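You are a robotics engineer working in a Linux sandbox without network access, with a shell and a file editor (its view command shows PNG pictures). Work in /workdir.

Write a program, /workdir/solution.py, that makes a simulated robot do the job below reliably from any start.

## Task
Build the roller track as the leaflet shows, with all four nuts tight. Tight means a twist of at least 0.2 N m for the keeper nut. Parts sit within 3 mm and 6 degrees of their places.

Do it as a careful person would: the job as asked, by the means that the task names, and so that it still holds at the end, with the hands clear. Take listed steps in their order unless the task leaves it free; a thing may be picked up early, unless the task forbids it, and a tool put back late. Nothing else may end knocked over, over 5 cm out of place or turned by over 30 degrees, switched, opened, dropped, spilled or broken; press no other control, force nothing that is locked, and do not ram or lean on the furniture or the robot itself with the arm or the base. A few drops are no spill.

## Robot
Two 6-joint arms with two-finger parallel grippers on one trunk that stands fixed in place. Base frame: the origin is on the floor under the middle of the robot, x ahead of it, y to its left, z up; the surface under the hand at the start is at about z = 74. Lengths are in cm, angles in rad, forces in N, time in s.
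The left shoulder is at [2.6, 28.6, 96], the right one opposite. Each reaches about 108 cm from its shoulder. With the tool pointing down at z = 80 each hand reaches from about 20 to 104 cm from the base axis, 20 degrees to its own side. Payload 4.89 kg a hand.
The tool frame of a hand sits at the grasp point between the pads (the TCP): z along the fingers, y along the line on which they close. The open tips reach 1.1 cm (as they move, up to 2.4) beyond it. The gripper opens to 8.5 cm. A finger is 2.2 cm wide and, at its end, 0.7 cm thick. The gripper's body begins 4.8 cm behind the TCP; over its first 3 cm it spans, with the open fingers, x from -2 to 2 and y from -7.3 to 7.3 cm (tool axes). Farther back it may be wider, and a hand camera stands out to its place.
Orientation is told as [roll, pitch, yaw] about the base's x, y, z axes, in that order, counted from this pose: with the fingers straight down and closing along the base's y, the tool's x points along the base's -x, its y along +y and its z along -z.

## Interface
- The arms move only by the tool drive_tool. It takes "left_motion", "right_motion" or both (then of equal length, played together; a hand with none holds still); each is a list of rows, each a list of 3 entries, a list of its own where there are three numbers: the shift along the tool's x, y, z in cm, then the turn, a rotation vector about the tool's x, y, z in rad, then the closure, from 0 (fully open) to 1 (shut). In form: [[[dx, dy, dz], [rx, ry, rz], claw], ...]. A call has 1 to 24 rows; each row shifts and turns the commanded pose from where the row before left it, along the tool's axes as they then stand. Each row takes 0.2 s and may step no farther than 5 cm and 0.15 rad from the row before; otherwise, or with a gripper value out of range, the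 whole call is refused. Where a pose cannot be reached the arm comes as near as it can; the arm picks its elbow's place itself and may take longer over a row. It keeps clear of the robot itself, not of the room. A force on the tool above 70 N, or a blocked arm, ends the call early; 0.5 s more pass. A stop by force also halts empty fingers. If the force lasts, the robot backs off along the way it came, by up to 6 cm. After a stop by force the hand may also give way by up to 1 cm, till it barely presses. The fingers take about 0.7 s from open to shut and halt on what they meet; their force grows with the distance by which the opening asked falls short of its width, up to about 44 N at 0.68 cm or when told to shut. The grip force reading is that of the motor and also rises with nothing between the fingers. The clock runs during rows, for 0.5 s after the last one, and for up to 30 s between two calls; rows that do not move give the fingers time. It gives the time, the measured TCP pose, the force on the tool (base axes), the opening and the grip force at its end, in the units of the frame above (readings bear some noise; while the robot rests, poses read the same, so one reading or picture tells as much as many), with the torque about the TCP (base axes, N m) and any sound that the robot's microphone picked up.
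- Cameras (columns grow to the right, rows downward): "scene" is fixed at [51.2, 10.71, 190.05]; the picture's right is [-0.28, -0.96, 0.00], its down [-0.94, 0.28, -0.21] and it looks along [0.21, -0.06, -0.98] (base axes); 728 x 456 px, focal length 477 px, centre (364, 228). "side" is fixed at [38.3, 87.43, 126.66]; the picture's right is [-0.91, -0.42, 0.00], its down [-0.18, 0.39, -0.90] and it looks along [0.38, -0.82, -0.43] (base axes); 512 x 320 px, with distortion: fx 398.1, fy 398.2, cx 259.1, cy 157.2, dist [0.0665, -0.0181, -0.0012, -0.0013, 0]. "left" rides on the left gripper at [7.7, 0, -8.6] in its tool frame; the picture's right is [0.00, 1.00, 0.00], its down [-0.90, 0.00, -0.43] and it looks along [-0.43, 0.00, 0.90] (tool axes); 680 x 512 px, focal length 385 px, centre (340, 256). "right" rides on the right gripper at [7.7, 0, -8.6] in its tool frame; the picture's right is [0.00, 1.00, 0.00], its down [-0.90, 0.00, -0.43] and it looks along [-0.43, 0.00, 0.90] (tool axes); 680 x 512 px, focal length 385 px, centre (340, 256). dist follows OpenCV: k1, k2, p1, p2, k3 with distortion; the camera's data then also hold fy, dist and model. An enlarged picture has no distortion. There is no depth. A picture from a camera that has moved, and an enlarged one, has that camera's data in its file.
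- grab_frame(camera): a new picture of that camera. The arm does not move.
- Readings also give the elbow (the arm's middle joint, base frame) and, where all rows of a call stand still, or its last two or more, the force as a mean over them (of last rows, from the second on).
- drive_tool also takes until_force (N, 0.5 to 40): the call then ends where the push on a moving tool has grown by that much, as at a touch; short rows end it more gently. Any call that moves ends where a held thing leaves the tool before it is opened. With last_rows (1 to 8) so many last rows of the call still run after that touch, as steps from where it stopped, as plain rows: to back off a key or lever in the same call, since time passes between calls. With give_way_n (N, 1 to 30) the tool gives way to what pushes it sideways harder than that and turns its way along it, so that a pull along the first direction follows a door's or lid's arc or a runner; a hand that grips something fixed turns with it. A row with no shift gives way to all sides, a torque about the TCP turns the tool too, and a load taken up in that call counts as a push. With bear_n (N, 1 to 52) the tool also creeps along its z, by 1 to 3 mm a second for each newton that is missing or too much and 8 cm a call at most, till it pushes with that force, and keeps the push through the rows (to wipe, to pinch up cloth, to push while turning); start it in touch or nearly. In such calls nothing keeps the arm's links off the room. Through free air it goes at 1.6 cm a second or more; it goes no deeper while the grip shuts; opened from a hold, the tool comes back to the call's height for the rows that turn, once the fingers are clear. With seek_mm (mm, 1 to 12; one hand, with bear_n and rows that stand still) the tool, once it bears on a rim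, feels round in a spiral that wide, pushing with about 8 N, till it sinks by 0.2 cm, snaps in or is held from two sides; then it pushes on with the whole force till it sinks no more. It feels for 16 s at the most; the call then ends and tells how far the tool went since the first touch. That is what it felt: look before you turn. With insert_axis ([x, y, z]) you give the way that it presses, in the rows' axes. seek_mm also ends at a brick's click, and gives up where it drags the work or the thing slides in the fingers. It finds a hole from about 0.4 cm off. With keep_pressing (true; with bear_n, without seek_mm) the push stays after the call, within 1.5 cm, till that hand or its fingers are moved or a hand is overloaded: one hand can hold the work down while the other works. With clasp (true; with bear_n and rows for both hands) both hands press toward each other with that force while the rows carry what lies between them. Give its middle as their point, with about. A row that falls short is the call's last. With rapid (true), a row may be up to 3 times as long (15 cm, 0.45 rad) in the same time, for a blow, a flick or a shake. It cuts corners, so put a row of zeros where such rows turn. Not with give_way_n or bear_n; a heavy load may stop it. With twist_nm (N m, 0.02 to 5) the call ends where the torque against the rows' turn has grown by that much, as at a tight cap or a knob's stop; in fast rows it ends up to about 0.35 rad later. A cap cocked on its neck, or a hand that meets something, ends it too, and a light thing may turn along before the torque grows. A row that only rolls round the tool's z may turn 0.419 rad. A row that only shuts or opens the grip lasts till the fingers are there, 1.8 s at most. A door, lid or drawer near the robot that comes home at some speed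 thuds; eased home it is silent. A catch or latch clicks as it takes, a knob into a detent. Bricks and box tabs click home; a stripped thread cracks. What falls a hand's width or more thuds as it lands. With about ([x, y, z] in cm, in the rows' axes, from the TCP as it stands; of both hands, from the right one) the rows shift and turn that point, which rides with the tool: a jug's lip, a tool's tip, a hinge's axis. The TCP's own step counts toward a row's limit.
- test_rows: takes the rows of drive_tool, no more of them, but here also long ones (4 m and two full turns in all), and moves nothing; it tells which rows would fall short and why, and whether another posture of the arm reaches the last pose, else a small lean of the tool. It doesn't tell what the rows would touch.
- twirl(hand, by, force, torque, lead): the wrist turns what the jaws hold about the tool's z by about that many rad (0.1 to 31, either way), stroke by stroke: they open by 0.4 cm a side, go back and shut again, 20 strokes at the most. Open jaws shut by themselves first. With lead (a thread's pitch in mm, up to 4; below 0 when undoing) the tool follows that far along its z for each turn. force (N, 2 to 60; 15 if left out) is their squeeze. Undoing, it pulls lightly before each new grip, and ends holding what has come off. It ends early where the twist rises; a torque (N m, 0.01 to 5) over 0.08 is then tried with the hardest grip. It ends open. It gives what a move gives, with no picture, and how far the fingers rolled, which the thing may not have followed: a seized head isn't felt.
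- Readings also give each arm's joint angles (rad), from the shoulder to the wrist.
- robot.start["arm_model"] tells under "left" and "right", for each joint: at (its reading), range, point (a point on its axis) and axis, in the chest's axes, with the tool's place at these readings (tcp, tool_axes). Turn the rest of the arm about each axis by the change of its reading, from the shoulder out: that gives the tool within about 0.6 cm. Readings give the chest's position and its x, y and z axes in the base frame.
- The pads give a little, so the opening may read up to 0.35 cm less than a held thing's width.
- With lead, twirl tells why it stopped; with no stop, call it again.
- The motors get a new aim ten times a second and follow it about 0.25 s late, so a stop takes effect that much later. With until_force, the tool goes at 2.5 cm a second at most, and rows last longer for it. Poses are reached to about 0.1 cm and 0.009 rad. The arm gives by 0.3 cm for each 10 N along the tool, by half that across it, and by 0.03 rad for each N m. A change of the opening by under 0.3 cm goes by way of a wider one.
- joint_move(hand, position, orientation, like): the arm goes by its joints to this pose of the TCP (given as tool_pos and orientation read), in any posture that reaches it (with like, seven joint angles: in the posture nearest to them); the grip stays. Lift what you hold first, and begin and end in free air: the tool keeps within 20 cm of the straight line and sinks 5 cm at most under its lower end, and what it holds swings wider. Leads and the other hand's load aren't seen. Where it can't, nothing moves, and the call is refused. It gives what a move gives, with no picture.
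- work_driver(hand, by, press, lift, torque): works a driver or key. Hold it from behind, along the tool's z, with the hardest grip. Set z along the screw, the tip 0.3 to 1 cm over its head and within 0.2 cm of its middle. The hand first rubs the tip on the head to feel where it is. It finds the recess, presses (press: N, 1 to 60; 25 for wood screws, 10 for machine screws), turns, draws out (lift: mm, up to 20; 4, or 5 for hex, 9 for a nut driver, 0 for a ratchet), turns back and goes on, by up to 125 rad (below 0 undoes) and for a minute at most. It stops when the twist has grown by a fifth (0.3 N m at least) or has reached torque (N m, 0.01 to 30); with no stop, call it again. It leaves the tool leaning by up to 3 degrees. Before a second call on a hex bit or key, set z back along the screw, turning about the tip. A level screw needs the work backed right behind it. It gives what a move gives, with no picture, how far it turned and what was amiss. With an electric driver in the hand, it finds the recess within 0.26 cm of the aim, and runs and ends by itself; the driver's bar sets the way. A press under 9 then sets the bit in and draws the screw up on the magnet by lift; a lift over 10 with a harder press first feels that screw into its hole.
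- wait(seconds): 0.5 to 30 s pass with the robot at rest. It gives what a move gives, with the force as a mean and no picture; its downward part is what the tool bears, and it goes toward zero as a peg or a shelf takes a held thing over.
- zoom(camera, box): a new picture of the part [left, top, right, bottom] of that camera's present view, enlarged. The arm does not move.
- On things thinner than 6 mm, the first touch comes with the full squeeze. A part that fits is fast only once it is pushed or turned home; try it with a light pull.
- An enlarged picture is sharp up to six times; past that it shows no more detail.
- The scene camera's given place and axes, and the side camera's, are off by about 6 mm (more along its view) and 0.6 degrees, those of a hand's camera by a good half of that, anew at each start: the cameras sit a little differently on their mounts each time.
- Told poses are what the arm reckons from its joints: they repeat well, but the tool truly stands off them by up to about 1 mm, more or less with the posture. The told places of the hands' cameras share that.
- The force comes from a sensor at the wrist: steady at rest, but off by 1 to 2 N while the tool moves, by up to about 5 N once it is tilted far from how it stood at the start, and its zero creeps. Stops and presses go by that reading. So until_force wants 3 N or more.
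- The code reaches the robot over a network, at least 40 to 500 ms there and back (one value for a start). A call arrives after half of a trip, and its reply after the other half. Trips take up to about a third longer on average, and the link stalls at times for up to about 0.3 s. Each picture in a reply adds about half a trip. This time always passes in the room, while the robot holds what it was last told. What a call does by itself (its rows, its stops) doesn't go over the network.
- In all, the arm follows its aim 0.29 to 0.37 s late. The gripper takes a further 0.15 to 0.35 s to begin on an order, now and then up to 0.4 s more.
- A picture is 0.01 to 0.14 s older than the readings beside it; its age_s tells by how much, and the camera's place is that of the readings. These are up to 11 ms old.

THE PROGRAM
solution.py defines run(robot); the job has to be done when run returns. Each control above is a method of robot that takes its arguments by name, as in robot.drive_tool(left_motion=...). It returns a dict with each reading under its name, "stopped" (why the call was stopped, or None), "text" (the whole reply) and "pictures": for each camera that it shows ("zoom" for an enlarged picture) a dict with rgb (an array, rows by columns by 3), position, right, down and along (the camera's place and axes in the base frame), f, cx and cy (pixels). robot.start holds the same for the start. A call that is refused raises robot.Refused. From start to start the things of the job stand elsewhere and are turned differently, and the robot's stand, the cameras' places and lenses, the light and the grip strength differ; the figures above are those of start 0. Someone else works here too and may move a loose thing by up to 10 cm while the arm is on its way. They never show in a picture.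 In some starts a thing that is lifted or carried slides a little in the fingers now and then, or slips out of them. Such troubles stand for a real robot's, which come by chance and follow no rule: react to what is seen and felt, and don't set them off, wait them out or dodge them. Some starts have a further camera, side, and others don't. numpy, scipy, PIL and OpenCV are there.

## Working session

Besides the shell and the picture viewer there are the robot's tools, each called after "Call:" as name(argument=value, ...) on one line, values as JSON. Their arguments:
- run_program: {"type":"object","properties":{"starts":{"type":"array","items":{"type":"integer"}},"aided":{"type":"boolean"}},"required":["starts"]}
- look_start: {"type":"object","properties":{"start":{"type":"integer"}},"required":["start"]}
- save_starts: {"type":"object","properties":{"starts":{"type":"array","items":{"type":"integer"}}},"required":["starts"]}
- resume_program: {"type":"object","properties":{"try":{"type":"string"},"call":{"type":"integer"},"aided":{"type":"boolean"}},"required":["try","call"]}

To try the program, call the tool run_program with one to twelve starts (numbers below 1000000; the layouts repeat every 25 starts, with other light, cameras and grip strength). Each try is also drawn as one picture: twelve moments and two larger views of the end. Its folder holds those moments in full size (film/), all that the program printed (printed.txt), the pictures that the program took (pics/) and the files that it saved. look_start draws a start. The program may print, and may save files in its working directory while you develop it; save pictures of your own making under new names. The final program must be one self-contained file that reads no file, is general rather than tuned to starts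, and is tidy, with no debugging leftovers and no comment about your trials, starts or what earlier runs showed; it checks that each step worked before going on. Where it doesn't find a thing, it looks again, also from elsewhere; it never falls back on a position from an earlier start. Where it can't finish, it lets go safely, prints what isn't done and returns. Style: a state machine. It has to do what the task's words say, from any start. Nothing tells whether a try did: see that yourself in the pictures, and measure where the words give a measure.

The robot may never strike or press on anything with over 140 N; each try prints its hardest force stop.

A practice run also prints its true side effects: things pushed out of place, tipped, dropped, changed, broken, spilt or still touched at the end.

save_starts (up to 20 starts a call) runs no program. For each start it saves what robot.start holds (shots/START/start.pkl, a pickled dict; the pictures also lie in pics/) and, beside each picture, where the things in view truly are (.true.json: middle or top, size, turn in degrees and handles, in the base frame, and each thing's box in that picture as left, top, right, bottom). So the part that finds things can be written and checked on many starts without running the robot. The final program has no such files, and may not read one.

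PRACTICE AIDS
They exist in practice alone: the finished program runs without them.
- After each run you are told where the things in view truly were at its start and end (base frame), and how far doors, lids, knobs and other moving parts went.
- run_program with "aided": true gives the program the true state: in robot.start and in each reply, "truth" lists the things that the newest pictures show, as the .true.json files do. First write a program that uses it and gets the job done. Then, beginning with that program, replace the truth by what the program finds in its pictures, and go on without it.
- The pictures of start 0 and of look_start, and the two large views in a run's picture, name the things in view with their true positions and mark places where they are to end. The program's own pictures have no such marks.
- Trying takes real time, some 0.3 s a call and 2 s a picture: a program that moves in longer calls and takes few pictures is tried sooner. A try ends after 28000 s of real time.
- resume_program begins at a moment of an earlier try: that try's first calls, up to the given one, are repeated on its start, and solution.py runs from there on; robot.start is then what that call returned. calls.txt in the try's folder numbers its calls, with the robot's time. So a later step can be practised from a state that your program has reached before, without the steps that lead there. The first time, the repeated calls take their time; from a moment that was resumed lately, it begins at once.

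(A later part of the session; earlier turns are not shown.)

```bash
cd /workdir && cat src/a_*.py src/b_*.py
```

```text
import collections
import copy
import functools
import itertools
import math
import re

import cv2
import numpy as np

cv2.setNumThreads(1)

# ----------------------------------------------------------------------------------------------
# Geometry. A pose is a 4 x 4 matrix; lengths are in cm.
# ----------------------------------------------------------------------------------------------

X, Y, Z = np.eye(3)


def pose(position=(0, 0, 0), rotation=None):
    T = np.eye(4)
    T[:3, 3] = position
    if rotation is not None:
        T[:3, :3] = rotation
    return T


def rot(vector):
    return cv2.Rodrigues(np.array(vector, float))[0]


def rotvec(R):
    return cv2.Rodrigues(np.array(R[:3, :3], float))[0].ravel()


def swing(a, b):
    """The least rotation that takes the direction a to b."""
    axis = np.cross(a, b)
    return rot((unit(axis) if norm(axis) > 1e-9 else Y) * math.atan2(norm(axis), a @ b))


def turn(vector):
    return pose(rotation=rot(vector))


def inv(T):
    return np.linalg.inv(T)


def apply(T, points):
    """Points moved by a pose, or by each of an array of poses."""
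    shift = T[:3, 3] if T.ndim == 2 else T[:, None, :3, 3]
    return np.asarray(points, float) @ np.swapaxes(T[..., :3, :3], -1, -2) + shift


def shifted(T, vector):
    T = T.copy()
    T[..., :3, 3] += vector
    return T


def norm(v):
    return np.sqrt(np.einsum("...i,...i", v, v))


def unit(v):
    return v / np.maximum(norm(v), 1e-9)[..., None]


def angle_between(A, B):
    """The angle of the turn from one pose to another."""
    return math.acos(np.clip((np.sum(A[:3, :3] * B[:3, :3]) - 1) / 2, -1, 1))


def box(x, y, z):
    """A box between the given (low, high) limits."""
    limits = np.array([x, y, z], float)
    return limits.mean(1), abs(limits[:, 1] - limits[:, 0]) / 2, (False, False, False)


def rod(x, y, z, radius):
    """A cylinder; the coordinate that is given as (low, high) limits is its axis."""
    is_round = tuple(np.isscalar(v) for v in (x, y, z))
    centre, half, _ = box(*[(v - radius, v + radius) if np.isscalar(v) else v for v in (x, y, z)])
    return centre, half, is_round


def circle(centre, half, axis, side, step):
    """Points, tangents and outward directions of one rim of a cylinder."""
    u, v = np.eye(3)[(axis + 1) % 3], np.eye(3)[(axis + 2) % 3]
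    radius = half @ u
    a = np.linspace(0, 2 * np.pi, max(12, int(2 * np.pi * radius / step)), endpoint=False)[:, None]
    out = np.cos(a) * u + np.sin(a) * v
    along = side * np.eye(3)[axis]
    return centre + radius * out + half * along, np.cross(along, out), out, np.tile(along, (len(a), 1))


def segment(a, b, step):
    """Points and tangents along a straight edge, without its very ends."""
    a, b = np.array(a, float), np.array(b, float)
    n = max(2, int(norm(b - a) / step))
    s = (np.arange(n)[:, None] + 1) / (n + 1)
    return a + s * (b - a), np.tile(unit(b - a), (n, 1))


class Shape:
    """A union of boxes and cylinders, with bores; it knows the edges that it shows to an eye."""

    def __init__(self, solids, step=0.2, bores=(), lines=None):
        self.centre, self.half, self.round = (np.array(v) for v in zip(*solids))
        self.is_round = self.round.any(1)
        self.radius = (self.half * self.round).max(1)
        self.step = step
        self.low, self.high = (self.centre - self.half).min(0), (self.centre + self.half).max(0)
        self.reach = norm(np.maximum(-self.low, self.high))
        self.hulls = []
        edges = []
        for centre, half, is_round in solids:
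            rims = self._rims(centre, half, is_round)
            self.hulls.append(np.vstack([rim[0] for rim in rims]) if any(is_round) else
                              centre + half * np.array(list(itertools.product((-1, 1), repeat=3))))
            edges += [self._creases(*rim) for rim in rims]
        if lines is not None:
            edges = [segment(a, b, step) for a, b in lines]
        for bore in bores:
            edges += [rim[:2] for rim in self._rims(*bore)]
        self.points, self.tangents = (np.vstack(v) for v in zip(*edges))
        self.corners = np.vstack(self.hulls)

    def _rims(self, centre, half, is_round):
        if any(is_round):
            return [circle(centre, half, is_round.index(False), side, self.step) for side in (-1, 1)]
        rims = []
        for axis, s, t in itertools.product(range(3), (-1, 1), (-1, 1)):
            e, u, v = np.eye(3)[axis], s * np.eye(3)[(axis + 1) % 3], t * np.eye(3)[(axis + 2) % 3]
            points, tangents = segment(centre + half * (u + v - e), centre + half * (u + v + e), self.step)
            rims.append((points, tangents, np.tile(u, (len(points), 1)), np.tile(v, (len(points), 1))))
        return rims

    def _creases(self, points, tangents, u, v):
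        """Keeps the parts of an edge that are neither buried nor flush with a neighbouring solid."""
        filled = sum((self.distance(points + 0.02 * (s * u + t * v)) < 0).astype(int)
                     for s in (-1, 1) for t in (-1, 1))
        return points[filled % 2 == 1], tangents[filled % 2 == 1]

    def distance(self, points, which=slice(None)):
        """Signed distance of points from the surface."""
        d = points[:, None] - self.centre[which]
        rounded = self.round[which]
        radial = np.sqrt(((d * rounded) ** 2).sum(2)) - self.radius[which]
        q = np.where(rounded, -1e3, abs(d) - self.half[which])
        radial = np.where(self.is_round[which], radial, -1e3)
        outside = np.sqrt((np.maximum(q, 0) ** 2).sum(2) + np.maximum(radial, 0) ** 2)
        return (outside + np.minimum(np.maximum(q.max(2), radial), 0)).min(1)

    def hides(self, eye, points, shrink=0.015):
        """Which of the points lie behind (or in) the shape, seen from the eye."""
        ray = (points - eye).T.copy()[:, None]
        ray = np.where(abs(ray) < 1e-9, 1e-9, ray)
        start, half, rounded = (v.T.copy()[..., None] for v in (eye - self.centre, self.half - shrink, self.round))
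        middle, spread = -start / ray, half / abs(ray)
        enter, leave = (middle - spread).max(0), (middle + spread).min(0)
        k = self.is_round
        if k.any():
            flat, offset = ray * rounded.compress(k, 1), (start * rounded).compress(k, 1)
            qa, qb = (flat ** 2).sum(0), (flat * offset).sum(0)
            disc = qb ** 2 - qa * ((offset ** 2).sum(0) - (self.radius[k, None] - shrink) ** 2)
            root = np.sqrt(np.maximum(disc, 0))
            enter[k] = np.maximum(enter[k], (-qb - root) / qa)
            leave[k] = np.where(disc > 0, np.minimum(leave[k], (-qb + root) / qa), -1)
        return ((enter < leave) & (enter < 1) & (leave > 0)).any(0)

    def edges(self, eye):
        """Points and tangents of the creases and of the cylinders' outlines, hidden ones included."""
        parts = [(self.points, self.tangents)]
        for k in np.flatnonzero(self.is_round):
            axis = 1.0 - self.round[k]
            towards = (eye - self.centre[k]) * self.round[k]
            ratio = self.radius[k] / max(norm(towards), 1e-6)
            if ratio < 0.9:
                towards = unit(towards)
                across = np.cross(axis, towards) * math.sqrt(1 - ratio ** 2)
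                for side in (-1, 1):
                    middle = self.centre[k] + self.radius[k] * (ratio * towards + side * across)
                    half = self.half[k] * axis
                    parts.append(segment(middle - half, middle + half, max(self.step, norm(half) / 12)))
        return (np.vstack(v) for v in zip(*parts))


# ----------------------------------------------------------------------------------------------
# Models. The plate's frame lies on the table, with x along the rollers and y towards the guide pins.
# ----------------------------------------------------------------------------------------------

TABLE_HEIGHT = 74.0
SIDES = (-1, 1)


def walls(x, y, half_x, half_y, thick, z):
    """Four walls round a rectangular hole."""
    return [solid for s in SIDES for solid in (
        box((x + s * half_x, x + s * (half_x + thick)), (y - half_y - thick, y + half_y + thick), z),
        box((x - half_x, x + half_x), (y + s * half_y, y + s * (half_y + thick)), z))]


def plate_solids():
    yield box((-8, 8), (-18.95, 18.95), (0.15, 1))
    yield from walls(0, -16.2, 2.05, 0.85, 0.49, (1, 2.95))
    for s in SIDES:
        yield box((s * 5.16, s * 7.64), (-13.48, 13.48), (1, 2.78))
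        yield rod(s * 3.4, 16.5, (1, 4), 0.9)
        yield rod(s * 3.4, 16.5, (4, 8.08), 0.49)
        for y in (-7.5, 0, 7.5):
            yield from walls(s * 6.4, y, 0.85, 1.35, 0.39, (2.78, 3.75))
        for t in SIDES:
            yield rod(s * 6.4, t * 12, (2.78, 5), 0.9)
            yield rod(s * 6.4, t * 12, (5, 6.82), 0.4)
            yield rod(s * 6.7, t * 17.58, (1, 1.14), 0.71)


def wood_solids():
    """The rollers' rack and the stop's holder."""
    yield from walls(8.35, -27.92, 2.08, 0.88, 0.8, (0, 2))
    for s in SIDES:
        x = (1.5 + s * 2.92, 1.5 + s * 4.1)
        yield box(x, (23.24, 42.64), (0, 0.75))
        yield box((-1.42, 4.42), (32.94 + s * 6.9, 32.94 + s * 8.25), (0, 0.3))
        for y in (-9.3, -5.8, -1.75, 1.75, 5.8, 9.3):
            yield box(x, (32.56 + y, 33.32 + y), (0.75, 1.3))


PLATE = Shape(list(plate_solids()))
WOOD = Shape(list(wood_solids()), 0.3)

# The leaflet's stand, from the middle of its lower edge: a sheet that leans back.
LEAFLET = Shape([box((0.57 * z, 19), (-21, 21), (z - 1, z)) for z in range(1, 27)], 0.7, lines=[
    ((0, -21, 0.2), (0, 21, 0.2)), ((15, -21, 26.3), (15, 21, 26.3)),
    *[((0, s * 21, 0.2), (15, s * 21, 26.3)) for s in SIDES]])

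# The table's top, and the room's walls and door frame, which hem it in: (low, high) in x and y.
TABLE_TOP = np.array([(-25.5, -66.5), (44, 66.5)])
ROOM = np.array([[(44.5, -200), (200, 200)], [(-200, -200), (200, -69.5)], [(-200, -200), (-49, -58)]])


class Kind:
    """A kind of part. Its frame has the plate's axes when it is in place.

    half: half its size; axis: the axis that it is round about; flips: axes of half turns that leave
    it alike; ups: what may point up when it lies loose; seats: its places; entry: how far it slides home;
    pinches: axes that the fingers may close along; depths: how far their tips may reach past its middle;
    offsets: where along its length they may take it."""

    def __init__(self, name, shape, half, axis, flips, ups, seats, entry, pinches, depths, offsets=(0,)):
        self.name, self.shape, self.half, self.axis = name, shape, np.array(half), axis
        self.flips = [np.eye(4)] + [turn(np.pi * flip) for flip in flips]
        self.rests = [pose(abs(up) @ self.half * Z, swing(up, Z)) for up in ups]
        self.seats = [pose(seat) for seat in seats]
        self.entry, self.pinches, self.depths, self.offsets = entry, pinches, depths, offsets
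        self.is_long = max(half) > 5
        lattice = np.array(list(itertools.product(*[np.linspace(-h, h, 1 + math.ceil(h / 0.16)) for h in half])))
        depth = shape.distance(lattice)
        self.skin = np.random.default_rng(0).permutation(lattice[(depth < 0.08) & (depth > -0.25)])[:1500]

    def is_upright_round(self, T):
        return self.axis is not None and abs(T[2, self.axis]) > 0.7

    def yaws(self, rest):
        """Turns about the vertical that make the part look different."""
        if self.is_upright_round(rest):
            return np.zeros(1)
        span = np.pi if self.apart(rest, turn(np.pi * Z) @ rest)[1] < 0.01 else 2 * np.pi
        step = np.clip(0.5 / (abs(rest[:2, :3]) @ self.half).max(), 0.05, 0.27)
        return np.linspace(0, span, round(span / step), endpoint=False)

    def likenesses(self, T):
        """Poses that look the same as T; a round part that lies keeps its y axis about level."""
        if self.axis is None:
            return T @ np.array(self.flips)
        axis, spins = np.eye(3)[self.axis], np.arange(0, 360, 15)
        if not self.is_upright_round(T):
            T = T @ turn(math.atan2(-T[2, 1], T[2, :3] @ np.cross(axis, Y)) * axis)
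            spins = np.r_[-30:31:6, 150:211:6]
        return T @ np.array([turn(a * axis) @ flip for a in np.radians(spins) for flip in self.flips])

    def nearest(self, goal, T):
        """The likeness of the goal that is turned least from T."""
        goals = [goal @ flip for flip in self.flips]
        if self.axis is not None:
            goals = [pose(G[:3, 3], swing(T[:3, self.axis], G[:3, self.axis]) @ T[:3, :3]) for G in goals]
        return min(goals, key=lambda G: angle_between(G, T))

    def apart(self, A, B):
        """Distance and angle between two poses, likeness allowed for."""
        return norm(A[:3, 3] - B[:3, 3]), angle_between(self.nearest(A, B), B)


def block_shape():
    """A brass block with a slot along x; the slot has a faceted bottom and a flared mouth."""
    half = [(0.3, 0.02), (0.54, 0.27), (0.54, 0.87), (0.7, 1.085), (1.28, 1.085), (1.28, -1.08)]
    profile = half + [(-y, z) for y, z in half[::-1]]
    lines = [((-0.785, *p), (0.785, *p)) for p in profile]
    lines += [((s * 0.785, *p), (s * 0.785, *q)) for s in SIDES for p, q in zip(profile, np.roll(profile, 1, 0))]
    cheeks = [box((-0.785, 0.785), (s * y, s * 1.28), (0, z)) for s in SIDES for y, z in half[2:4]]
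    return Shape([box((-0.785, 0.785), (-1.28, 1.28), (-1.08, 0.02)), *cheeks], 0.1, lines=lines)


def bar_shape():
    """A flat bar with a hole at each end. Its long edges count for little, as they look alike all along."""
    shape = Shape([box((-1.09, 1.09), (-13.49, 13.49), (-0.5, 0.47))], 0.07,
                  [rod(x, y, (-0.5, 0.47), 0.47) for x, y, _ in BAR_HOLES])
    keep = (abs(shape.tangents[:, 1]) < 1) | (np.arange(len(shape.points)) % 10 == 0)
    shape.points, shape.tangents = shape.points[keep], shape.tangents[keep]
    return shape


BAR_HOLES = np.array([(0, s * 12, 0) for s in SIDES])
BAR_ENDS = (-12, -10, -8, 8, 10, 12)  # where a bar may be gripped to slide it, but not to lift it
BLOCK = Kind("bearing block", block_shape(),
             half=(0.8, 1.3, 1.1), axis=None, flips=[Z], ups=[Z, X, Y, -Z],
             seats=[(s * 6.4, y, 3.9) for s in SIDES for y in (-7.5, 0, 7.5)], entry=1.0,
             pinches=[X, Y], depths=np.arange(-0.75, 0.9, 0.15))
ROLLER = Kind("track roller",
              Shape([rod((-4.92, 4.92), 0, 0, 1.9), *[rod((s * 4.9, s * 7.17), 0, 0, 0.5) for s in SIDES]], 0.12),
              half=(7.2, 1.9, 1.9), axis=0, flips=[Z], ups=[Z],
              seats=[(0, y, 4.38) for y in (-7.5, 0, 7.5)], entry=1.15,
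              pinches=[Y], depths=(0.25, 0.5, 0.8, 1.2), offsets=range(-4, 5))
BAR = Kind("keeper bar", bar_shape(),
           half=(1.1, 13.5, 0.5), axis=None, flips=[X, Y, Z], ups=[Z],
           seats=[(s * 6.4, 0, 5.5) for s in SIDES], entry=2.0,
           pinches=[X], depths=np.arange(-0.1, 0.4, 0.12), offsets=(-6, -4, -2, 0, 2, 3, 4, 5, 6))
NUT = Kind("keeper nut", Shape([rod(0, 0, (-0.33, 0.76), 1.25), rod(0, 0, (-0.75, -0.33), 0.8)], 0.08,
                               [rod(0, 0, (-0.75, 0.76), 0.43)]),
           half=(1.3, 1.3, 0.75), axis=2, flips=[], ups=[Z, X, -Z],
           seats=[(s * 6.4, t * 12, 6.75) for s in SIDES for t in SIDES], entry=1.0,
           pinches=[Y, Z], depths=np.arange(-0.3, 0.5, 0.15))
GUIDE = Kind("guide roller", Shape([rod(0, 0, (-1.95, 1.95), 1.4)], 0.1, [rod(0, 0, (-1.95, 1.95), 0.53)]),
             half=(1.4, 1.4, 2.0), axis=2, flips=[X], ups=[Z, X],
             seats=[(s * 3.4, 16.5, 6.0) for s in SIDES], entry=4.2,
             pinches=[Y, Z], depths=(-0.9, -0.5, -0.1, 0.3, 0.7))
STOP = Kind("length stop", Shape([box((-1.95, 1.95), (-0.775, 0.775), (-3.68, 3.7))], 0.15),
            half=(2.0, 0.8, 3.75), axis=None, flips=[X, Y, Z], ups=[Z, Y, X],
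            seats=[(0, -16.2, 4.75)], entry=2.0,
            pinches=[X, Y], depths=(-2.2, -1.5, -0.8, -0.3, 0, 0.3, 0.6), offsets=(-2, 0, 2))
KINDS = (BLOCK, ROLLER, BAR, NUT, GUIDE, STOP)  # in the leaflet's order

# The hand, in the tool's frame.
FULL_OPENING = 8.5
DOWN = np.diag([-1.0, 1.0, -1.0])
MOUNT = pose((7.69, 0, -8.6), rot(-0.444 * Y) @ rot(np.pi / 2 * Z))

# The edges of the open fingers that the hand's camera sees best.
FINGER_EDGES = Shape([box((-0.1, 0.1), (-0.1, 0.1), (20, 20.1))], 0.1, lines=[
    (np.multiply(a, (1, s, 1)), np.multiply(b, (1, s, 1))) for s in SIDES for a, b in (
        ((1.1, 4.4, 0.6), (1.1, 4.4, -2.5)), ((1.1, 4.915, 0.6), (1.1, 4.915, -2.5)),
        ((1.1, 4.35, 0.79), (1.1, 4.9, 0.79)), ((1.1, 4.35, -2.605), (1.1, 4.9, -2.605)),
        ((0.6, 4.27, 1.165), (-0.7, 4.27, 1.165)), ((-1.11, 4.27, 0.5), (-1.11, 4.27, -2.3)))])


def finger_tip(opening):
    """How far the finger tips reach beyond the TCP."""
    return math.sqrt(5.7 ** 2 - (opening / 2 - 0.53) ** 2) - 3.26


def hand_solids(opening, sweep=0.0):
    """The fingers, which may sweep outward by so much, and the body."""
    w, tip = opening / 2, finger_tip(opening)
    for s in SIDES:
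        yield box((-1.1, 1.1), (s * w, s * (w + sweep + 0.7)), (tip - 3.8, tip))
        yield box((-0.85, 0.85), (s * (w + sweep + 0.7), s * (w + sweep + 1.45)), (tip - 3.8, tip - 0.75))
        yield box((-1.4, 1.4), (s * w, s * (w + sweep + 3.3)), (tip - 6, tip - 3.8))
    yield box((-2, 2), (-7.3, 7.3), (-10.3, -4.9))
    yield box((-3.8, 3.8), (-3.8, 3.8), (-20, -10.3))
    yield box((-5.5, -3.1), (-1.6, 1.6), (-12.5, -8.6))


@functools.lru_cache(None)
def hand_shape(opening):
    return Shape(list(hand_solids(opening)), 5)


@functools.lru_cache(None)
def hand_points(opening, sweep=0.0):
    """Points on the undersides and flanks of the hand and of its camera."""
    points = []
    for centre, half, _ in [*hand_solids(opening, sweep), box((6.3, 10), (-1.4, 1.4), (-12, -8.5))]:
        spacing = 0.5 if half[1] < 0.7 else 1.3 if centre[2] > -12 else 2.6
        x, y = (np.linspace(-1, 1, 1 + math.ceil(2 * h / spacing)) for h in half[:2])
        points += [centre + half * (u, v, 1) for u in x for v in y]
        points += [centre + half * (u, v, z) for u in SIDES for v in SIDES for z in (-1, 0, 0.5)]
    return np.array(points)
```

```bash
cd /workdir && cat src/c_*.py src/d_*.py src/e_*.py
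```

```text
# ----------------------------------------------------------------------------------------------
# Pictures, and fitting the edges of a shape to them.
# ----------------------------------------------------------------------------------------------

def sample(image, pixels):
    """Bilinear values of an image at an array of (column, row) places."""
    flat = pixels.reshape(-1, 2).astype(np.float32)
    padded = np.vstack([flat, np.zeros((512 - len(flat) % 512, 2), np.float32)]).reshape(-1, 512, 2)
    values = cv2.remap(image, padded, None, cv2.INTER_LINEAR, borderMode=cv2.BORDER_REPLICATE)
    return values.reshape(-1, *image.shape[2:])[:len(flat)].reshape(*pixels.shape[:-1], *image.shape[2:])


class Sight:
    """One picture, with the pose of its camera and the bodies that may stand in the way."""

    def __init__(self, picture, camera, blockers=(), arm=None):
        self.rgb = np.ascontiguousarray(picture["rgb"], np.uint8)
        self.size = np.array(self.rgb.shape[1::-1])
        self.f = picture["f"]
        self.centre = np.array([picture["cx"], picture["cy"]]) - 0.5
        self.camera = camera
        self.blockers = list(blockers)
        self.arm = arm
        self.tool = arm.tool if arm else None
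        self.colours = None

    @property
    def eye(self):
        return self.camera[:3, 3]

    def bare(self):
        """The same picture, with nothing taken to stand in the way."""
        twin = copy.copy(self)
        twin.blockers = []
        return twin

    def project(self, points):
        local = (points - self.eye) @ self.camera[:3, :3]
        return self.centre + self.f * local[..., :2] / np.maximum(local[..., 2:], 0.5)

    def scale(self, point):
        """Pixels per cm at a point."""
        return self.f / max((point - self.eye) @ self.camera[:3, 2], 3.0)

    def onto(self, pixels, height):
        """Where the rays through the pixels meet a level plane."""
        rays = np.concatenate([(pixels - self.centre) / self.f, np.ones(pixels.shape[:-1] + (1,))], -1)
        rays = rays @ self.camera[:3, :3].T
        return self.eye + rays * (height - self.eye[2]) / np.minimum(rays[..., 2:], -1e-3)

    def frames(self, pixels, margin=3):
        inside = (pixels > margin) & (pixels < self.size - 1 - margin)
        return inside[..., 0] & inside[..., 1]

    def sees(self, points, others=()):
        """Which points are in the picture with neither a blocker nor one of the others before them."""
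        seen = self.frames(self.project(points))
        rays = unit(points - self.eye)
        for shape, T in [*self.blockers, *others]:
            towards = T[:3, 3] - self.eye
            near = seen & (towards @ towards - (rays @ towards) ** 2 < (shape.reach + 0.1) ** 2)
            if near.any():
                seen[near] = ~shape.hides(-towards @ T[:3, :3], (points[near] - T[:3, 3]) @ T[:3, :3], -0.04)
        return seen

    def cover(self, bodies, grow=0):
        """A mask of the pixels that show one of the bodies, or lie that close to one."""
        mask = np.zeros(self.rgb.shape[:2], np.uint8)
        for shape, T in bodies:
            for hull in shape.hulls:
                points = apply(T, hull)
                if ((points - self.eye) @ self.camera[:3, 2]).min() > 0.5:
                    cv2.fillConvexPoly(mask, cv2.convexHull(np.round(self.project(points)).astype(np.int32)), 1)
        return cv2.dilate(mask, np.ones((2 * grow + 1,) * 2))

    def outline(self, shape, T, others=(), limit=900):
        """Visible edge points of a shape (base frame), their pixels and their normals in the picture."""
        eye = apply(inv(T), self.eye)
        points, tangents = shape.edges(eye)
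        keep = np.flatnonzero(self.frames(self.project(apply(T, points))))
        keep = keep[::1 + len(keep) // (2 * limit)]
        keep = keep[~shape.hides(eye, points[keep])]
        points, tangents = apply(T, points[keep]), tangents[keep] @ T[:3, :3].T
        keep = self.sees(points, others) & (norm(np.cross(tangents, unit(points - self.eye))) > 0.2)
        points, tangents = points[keep], tangents[keep]
        pixels = self.project(points)
        along = unit(self.project(points + 0.01 * tangents) - pixels)
        return points, pixels, along[:, ::-1] * (-1, 1)

    @functools.lru_cache(7)
    def tone(self, level):
        """The picture's logarithm, halved in size so many times."""
        if level:
            return cv2.pyrDown(self.tone(level - 1))
        return cv2.GaussianBlur(cv2.LUT(self.rgb, np.log(np.arange(30, 286, dtype=np.float32))), (0, 0), 0.6)

    @functools.lru_cache(3)
    def tensor(self, level):
        """The products xx, xy and yy of the tone's slopes, summed over the colours."""
        gx, gy = (cv2.Sobel(self.tone(level), -1, *d, scale=1 / 8) for d in ((1, 0), (0, 1)))
        return cv2.merge([cv2.transform(a * b, np.ones((1, 3))) for a, b in ((gx, gx), (gx, gy), (gy, gy))])

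    def steps(self, pixels, normals, reach):
        """The three clearest steps of tone along each normal: their offsets and weights.

        A step counts only as far as it lasts, so seams and scratches are passed over."""
        level = max(0, math.ceil(math.log2(reach / 7)))
        n = math.ceil(2 * reach / 2 ** level) + 1
        s = np.arange(-n - 5, n + 6) * 0.5
        line = pixels[:, None] / 2 ** level + s[:, None] * normals[:, None]
        aside = 1.3 * normals[:, None, ::-1] * (-1, 1)
        profile = sum(sample(self.tone(level), line + k * aside) for k in (-1, 0, 1)) / 3
        narrow = profile[:, 6:-4] - profile[:, 4:-6]
        slope = norm(narrow)
        lasting = ((profile[:, 10:] - profile[:, :-10]) * unit(narrow)).sum(2)
        before, here, after = slope[:, :-2], slope[:, 1:-1], slope[:, 2:]
        height = np.minimum(3 * here, lasting[:, 1:-1]) * (here >= before) * (here > after)
        offset = s[6:-6] + 0.25 * np.clip((before - after) / np.minimum(before - 2 * here + after, -1e-9), -2, 2)
        best = np.argsort(-height, 1)[:, :3]
        weight = np.clip((np.take_along_axis(height, best, 1) - 0.05) / 0.25, 0, 1)
        return np.take_along_axis(offset, best, 1) * 2 ** level, weight

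    def edginess(self, pixels, normals, level):
        """How well the picture shows an edge with that normal at each pixel, from -1 to 1."""
        xx, xy, yy = np.moveaxis(sample(self.tensor(level), pixels / 2 ** level), -1, 0)
        nx, ny = normals.T.astype(np.float32)
        across = np.maximum(xx * nx * nx + 2 * xy * nx * ny + yy * ny * ny, 0)
        lead = np.sqrt(across) - np.sqrt(np.maximum(xx + yy - across, 0))
        return lead / (abs(lead) + 0.06)

    def leverage(self, points, normals, frame):
        """Pixels that each edge point moves along its normal per small shift and turn in a frame."""
        local = (points - self.eye) @ self.camera[:3, :3]
        depth = local[:, 2:]
        slope = np.hstack([normals, -(normals * local[:, :2]).sum(1, keepdims=True) / depth]) * self.f / depth
        slope = slope @ self.camera[:3, :3].T @ frame[:3, :3]
        return np.hstack([slope, np.cross(apply(inv(frame), points), slope)])


def twist(step):
    return pose(step[:3], rot(step[3:]))


def settle(leverage, offsets, weights, reach, stiffness, strayed):
    """The step that best brings edge points onto steps of tone, held back by a prior."""
    step = np.zeros(leverage.shape[1])
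    rows = np.arange(len(offsets))
    for width in (0.7, 0.5, 0.35, 0.25, 0.2, 0.2):
        miss = (offsets - (leverage @ step)[:, None]) / np.maximum(width * reach, 0.6)[:, None]
        trust = weights / (1 + miss ** 2) ** 2
        choice = trust.argmax(1)
        weighted = leverage.T * (trust[rows, choice] / np.maximum(0.3 * reach, 1) ** 2)
        step = np.linalg.solve(weighted @ leverage + np.diag(stiffness),
                               weighted @ offsets[rows, choice] - stiffness * strayed)
    return step


def fit(shape, T, sights, freedom, slack, axes=None, others=()):
    """Moves a shape from the pose T till its edges match the pictures.

    freedom: how far it may plausibly shift along and turn about the given axes; slack: cm it may be off."""
    frame = pose(T[:3, 3], axes)
    start = inv(frame) @ T
    strayed = np.zeros(6)
    for share in (1, 0.5, 0.25, 0.12):
        terms = []
        for sight in sights:
            points, pixels, normals = sight.outline(shape, T, others)
            if len(points) > 8:
                reach = max(2.0, share * slack * sight.scale(points.mean(0)))
                terms.append((sight.leverage(points, normals, frame), *sight.steps(pixels, normals, reach),
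                              np.full(len(points), reach)))
        if not terms:
            break
        strayed += settle(*map(np.concatenate, zip(*terms)), 1 / np.array(freedom) ** 2, strayed)
        T = frame @ twist(strayed) @ start
    return T


def support(shape, T, sights, others=(), within=0.05):
    """The share of a shape's visible edge points that lie on a step of tone."""
    met = [np.zeros(3)]
    for sight in sights:
        points, pixels, normals = sight.outline(shape, T, others)
        if len(points) > 8:
            reach = max(1.2, within * sight.scale(points.mean(0)))
            offsets, weights = sight.steps(pixels, normals, reach + 1)
            met.append((np.minimum(2 * weights, 1) * (abs(offsets) < reach)).max(1))
    return float(np.concatenate(met).mean())


def lock_on(shape, T, sights, shifts, others=()):
    """Of the given shifts of a shape, the one under which its edges show best, with its score."""
    scores, count = np.zeros(len(shifts)), 1
    for sight in sights:
        points, _, normals = sight.outline(shape, T, others, limit=150)
        if len(points) > 8:
            spacing = np.sort(norm(shifts - shifts[0]))[1] * sight.scale(points.mean(0))
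            level = int(np.clip(round(math.log2(spacing / 1.5)), 0, 4))
            scores += sight.edginess(sight.project(points + shifts[:, None]), normals, level).sum(1)
            count += len(points)
    return scores.max() / count, shifted(T, shifts[scores.argmax()])


def grid(reach, spacing, u=X, v=Y):
    """Shifts on a square grid in the plane of u and v."""
    s = np.arange(-round(reach / spacing), round(reach / spacing) + 1) * spacing
    return (s[:, None, None] * u + s[None, :, None] * v).reshape(-1, 3)


# ----------------------------------------------------------------------------------------------
# Finding things by colour and outline.
# ----------------------------------------------------------------------------------------------

def best(tries):
    """Of tuples that begin with a score, the one with the highest."""
    return max(tries, key=lambda entry: entry[0])


def ramp(value, low, high):
    return np.clip((value - low) / (high - low), 0, 1)


def raw_tints(sight):
    r, g, b = cv2.split(np.log(cv2.GaussianBlur(sight.rgb.astype(np.float32), (0, 0), 1.0) + 8))
    return np.stack([r - b, g - (r + b) / 2, (r + g + b) / 3])


def table_tint(sight):
    """The tint of the table top, which is the bluest thing in view."""
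    few = raw_tints(sight)[:, ::6, ::6].reshape(3, -1)
    few = few[:, few[2] > np.percentile(few[2], 25)]
    return np.median(few[:, few[0] < np.percentile(few[0], 3) + 0.12], 1)


def tints(sight):
    """Warmth, greenness and brightness of each pixel, as log ratios to the table top."""
    return raw_tints(sight) - (sight.arm.tint if sight.arm else table_tint(sight))[:, None, None]


def guess_plate(sight):
    """The likeliest place of a grey slab of the plate's size amid table top: (score, pose)."""
    warm, _, bright = tints(sight)
    bare = ramp(warm, 0.25, 0.12) * ramp(bright, -1.0, -0.7)
    grey = ramp(warm, 0.12, 0.25) * ramp(warm, 1.0, 0.8) * ramp(bright, 0.3, 0.0)
    shifts = grid(125, 1.0).reshape(251, 251, 3)
    tries = []
    for yaw in np.radians(np.arange(-90, 90, 4)):
        places = shifts @ rot(yaw * Z).T + (TABLE_HEIGHT + 1) * Z
        pixels = sight.project(places)
        inside, outside = (sample(m, pixels) * sight.frames(pixels) for m in (grey, bare))
        border = (cv2.blur(outside, (47, 25)) * 47 * 25 - cv2.blur(outside, (41, 19)) * 41 * 19) / 396
        scores = cv2.blur(inside - outside, (37, 15)) * border
        k = np.unravel_index(scores.argmax(), scores.shape)
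        tries.append((scores[k], pose(places[k] - Z, rot(yaw * Z))))
    return best(tries)


def match_plate(sight, guess, slack):
    """The plate's pose near a guess, from its edges, and the share of them that show."""
    tries = [lock_on(PLATE, guess @ turn(a * Z), [sight], grid(slack, 0.4)) for a in np.arange(-3, 4) * 0.02]
    T = fit(PLATE, best(tries)[1], [sight], (1, 1, 0.3, 1e-3, 1e-3, 0.05), 0.6)
    return T, support(PLATE, T, [sight], within=0.12)


def find_leaflet(sights, plate):
    """The pose of the leaflet's stand behind the plate: white just inside its border, and not outside."""
    middle = np.array([7.5, 0, 13.2])
    inner, outer = (middle + (LEAFLET.points - middle) * k for k in (0.95, 1.06))
    shifts = np.array([(x, y, 0) for x in np.arange(8, 28, 0.7) for y in np.arange(-20, 20, 0.7)]) @ plate[:3, :3].T
    turned = [plate @ turn(yaw * Z) for yaw in np.radians(np.arange(-24, 25, 3))]
    sights = [sight for sight in sights if sight.frames(sight.project(apply(plate, middle + 15 * X + grid(15, 5)))).any()]
    scores = np.zeros((len(turned), len(shifts)))
    for sight in sights:
        warm, _, bright = tints(sight)
        white = ramp(warm, 0.2, 0.35) * ramp(bright, 0.0, 0.3)
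        for row, T in zip(scores, turned):
            a, b = (sight.project(apply(T, border[::3]) + shifts[:, None]) for border in (inner, outer))
            row += ((sample(white, a) - sample(white, b)) * sight.frames(a) * sight.frames(b)).sum(1)
    i, j = np.unravel_index(scores.argmax(), scores.shape)
    return fit(LEAFLET, shifted(turned[i], shifts[j]), sights, (1, 1, 1e-3, 1e-4, 1e-4, 0.05), 0.8)


def find_fingers(sight):
    """The camera's place on its hand, roughly, from where the open fingers show."""
    right, down, along = sight.camera[:3, :3].T
    tries = [lock_on(FINGER_EDGES, shifted(sight.tool, depth * along), [sight.bare()], grid(0.9, 0.08, right, down))
             for depth in np.arange(-1.2, 1.3, 0.15)]
    return inv(best(tries)[1]) @ sight.camera


def calibrate(sights, plate, others):
    """Fits the plate's pose and the cameras' places on the hands to all the pictures at once.

    Each picture's hand may stand a little off its reading. Returns the plate's pose."""
    arms = sorted({sight.arm for sight in sights}, key=lambda arm: arm.side)
    spread = np.r_[1, 1, 0.5, 2e-4, 2e-4, 0.03, np.tile([0.5] * 3 + [0.01] * 3, len(arms)),
                   np.tile([0.04] * 3 + [6e-4] * 3, len(sights))]
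    state = np.zeros(len(spread))
    mounts = {arm: arm.mount for arm in arms}
    plate = pose(plate[:3, 3], swing(plate[:3, 2], Z) @ plate[:3, :3])
    for slack in (0.5, 0.3, 0.2, 0.1, 0.06, None):
        T = plate @ twist(state[:6])
        terms = []
        for k, sight in enumerate(sights):
            mount, stand = (slice(6 * i + 6, 6 * i + 12) for i in (arms.index(sight.arm), len(arms) + k))
            sight.arm.mount = twist(state[mount]) @ mounts[sight.arm]
            tool = sight.tool @ twist(state[stand])
            sight.camera = tool @ sight.arm.mount
            if slack is None:
                continue
            fingers = sight.bare().outline(FINGER_EDGES, tool)
            for is_plate, (points, pixels, normals) in enumerate((fingers, sight.outline(PLATE, T, others, 400))):
                if len(points) > 20:
                    leverage = np.zeros((len(points), len(state)))
                    leverage[:, mount] = -sight.leverage(points, normals, tool)
                    leverage[:, stand] = is_plate * leverage[:, mount]
                    leverage[:, :6] = is_plate * sight.leverage(points, normals, T)
                    reach = max(2.0, slack * (1 if is_plate else 0.4) * sight.scale(points.mean(0)))
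                    terms.append((leverage, *sight.steps(pixels, normals, reach), np.full(len(points), reach)))
        if terms:
            state += settle(*map(np.concatenate, zip(*terms)), 1 / spread ** 2, state)
    return T


# ----------------------------------------------------------------------------------------------
# The arms.
# ----------------------------------------------------------------------------------------------

UPPER_ARM, FOREARM, WRIST_ASIDE, WRIST_AHEAD, WRIST_TO_TCP = 42.5, 39.2, 13.4, 10.0, 24.2
LONGEST_SPAN, SHORTEST_SPAN, MOST_ROLL = 81.45, 28.0, 2.95
ARM_GAP = 22.0  # the least distance between the middle lines of the two arms
TOUCH = 5.0  # N


def heading(T):
    """The tool's yaw, and the rotation vector that tilts it from upright."""
    tilt = swing(-Z, T[:3, 2])
    level = tilt.T @ T[:3, :3] @ DOWN
    return math.atan2(level[1, 0], level[0, 0]), rotvec(tilt)


def line(A, B, step=4.0, extra_turns=0, via=()):
    """Poses from A (left out) to B, by way of some places, each within a row's limits of the one before."""
    (yaw_a, tilt_a), (yaw_b, tilt_b) = heading(A), heading(B)
    spin = (yaw_b - yaw_a + np.pi) % (2 * np.pi) - np.pi + 2 * np.pi * extra_turns
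    places = np.array([A[:3, 3], *via, B[:3, 3]])
    gone = np.r_[0, np.cumsum(norm(np.diff(places, axis=0)) + 1e-9)]
    count = max(1, math.ceil(max(gone[-1] / step, math.hypot(1.1 * spin, norm(tilt_b - tilt_a)) / 0.135)))
    return [pose([np.interp(s * gone[-1], gone, values) for values in places.T],
                 rot(tilt_a + s * (tilt_b - tilt_a)) @ rot((yaw_a + s * spin) * Z) @ DOWN)
            for s in np.arange(1, count + 1) / count]


class Arm:
    """One arm: its reach, its commanded pose, and the true place of the camera on its hand."""

    def __init__(self, robot, readings, side):
        self.robot, self.readings, self.side = robot, readings, side
        self.outward = 1 if side == "left" else -1
        self.base = np.add(readings["chest position"], readings["arm_model"][side]["point"][0])
        self.mount = MOUNT
        self.tint = None
        self.aim = self.tool
        self.claw = 0.0
        self.home = None
        self.keep_off = np.zeros((0, 3))

    def reading(self, name):
        return np.array(self.readings[f"{self.side}_{name}"], float)

    @property
    def tool(self):
        roll, pitch, yaw = self.reading("orientation")
        return pose(self.reading("tool_pos"), rot(yaw * Z) @ rot(pitch * Y) @ rot(roll * X) @ DOWN)

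    @property
    def opening(self):
        return float(self.reading("opening"))

    def posture(self, T):
        """For an array of tool poses: the reach to spare, the wrist's roll, and points along the arm."""
        along = T[:, :3, 2]
        wrist = T[:, :3, 3] - WRIST_TO_TCP * along - self.base
        pan = np.arctan2(wrist[:, 1], wrist[:, 0])
        pan += self.outward * np.arcsin(WRIST_ASIDE / np.maximum(norm(wrist[:, :2]), WRIST_ASIDE))
        ahead = np.stack([np.cos(pan), np.sin(pan), 0 * pan], 1)
        aside = np.cross(Z, ahead)
        link = unit(np.cross(along, aside))
        inner = wrist - WRIST_AHEAD * link
        outer = inner + self.outward * WRIST_ASIDE * aside
        span = norm(outer)
        rise = np.arctan2(outer[:, 2], (outer * ahead).sum(1)) + np.arccos(
            np.clip((UPPER_ARM ** 2 + span ** 2 - FOREARM ** 2) / (2 * UPPER_ARM * span), -1, 1))
        elbow = UPPER_ARM * (np.cos(rise)[:, None] * ahead + np.sin(rise)[:, None] * Z)
        roll = np.arctan2((np.cross(T[:, :3, 0], link) * along).sum(1), -(link * T[:, :3, 0]).sum(1))
        joints = np.stack([wrist, inner, *[outer + s * (elbow - outer) for s in np.linspace(0, 1, 6)]], 1)
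        return np.minimum(LONGEST_SPAN - span, span - SHORTEST_SPAN), roll, joints + self.base

    def reaches(self, T, spare=0.0):
        left, roll, _ = self.posture(T)
        return (left >= spare) & (abs(roll) < MOST_ROLL)

    def within_reach(self, T):
        """An array of poses, with those that are too far drawn in towards the arm's base."""
        inward = unit((self.base - T[:, :3, 3]) * (1, 1, 0))
        for _ in range(3):
            far = norm(self.base - T[:, :3, 3]) > 65
            T = shifted(T, inward * (far * np.maximum(-self.posture(T)[0], 0))[:, None])
        return T

    def take_in(self, reply, disturbed):
        """Notes a reply. Rows add up in the robot, so the aim is kept here and eased towards the readings."""
        self.readings.update(reply)
        miss = inv(self.aim) @ self.tool
        if disturbed or reply["stopped"] or norm(miss[:3, 3]) > 0.6 or angle_between(self.aim, self.tool) > 0.05:
            self.aim = self.tool
        else:
            self.aim = self.aim @ twist(0.25 * np.r_[miss[:3, 3], rotvec(miss)])

    def drive(self, poses, **options):
        """Drives through the poses; tells whether it got to the end."""
        for first in range(0, len(poses), 24):
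            rows = []
            for T in poses[first:first + 24]:
                step, self.aim = inv(self.aim) @ T, T
                rows.append([step[:3, 3].tolist(), rotvec(step).tolist(), self.claw])
            self.take_in(self.robot.drive_tool(**{self.side + "_motion": rows}, **options), "bear_n" in options)
            if self.readings["stopped"] or norm(self.tool[:3, 3] - T[:3, 3]) > 1.5:
                return False
        return True

    def go(self, T, step=2.0, **options):
        return self.drive(line(self.aim, T, step), **options)

    def shift(self, vector, step=2.0, **options):
        return self.go(shifted(self.aim, vector), step, **options)

    def home_in(self, T, tolerance, point=(0, 0, 0)):
        """Corrects the aim till the readings put the tool, and a point that rides on it, at a pose."""
        points = np.array([(0, 0, 2), point])
        for gain in (0.8, 0.6, 0.5):
            if norm((apply(T, points) - apply(self.tool, points)) * (1, 1, 0.3)).max() < tolerance:
                break
            miss = inv(self.tool) @ T
            self.go(self.aim @ twist(gain * np.r_[miss[:3, 3], rotvec(miss)]), 1.0, until_force=TOUCH)

    def aim_fingers(self, opening):
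        self.claw = float(np.clip(1 - opening / FULL_OPENING, 0, 1))

    def set_fingers(self, opening):
        self.aim_fingers(opening)
        self.drive([self.aim])

    def look(self):
        picture = self.robot.grab_frame(camera=self.side)["pictures"][self.side]
        return Sight(picture, self.tool @ self.mount, [(hand_shape(round(self.opening, 1)), self.tool)], self)
```

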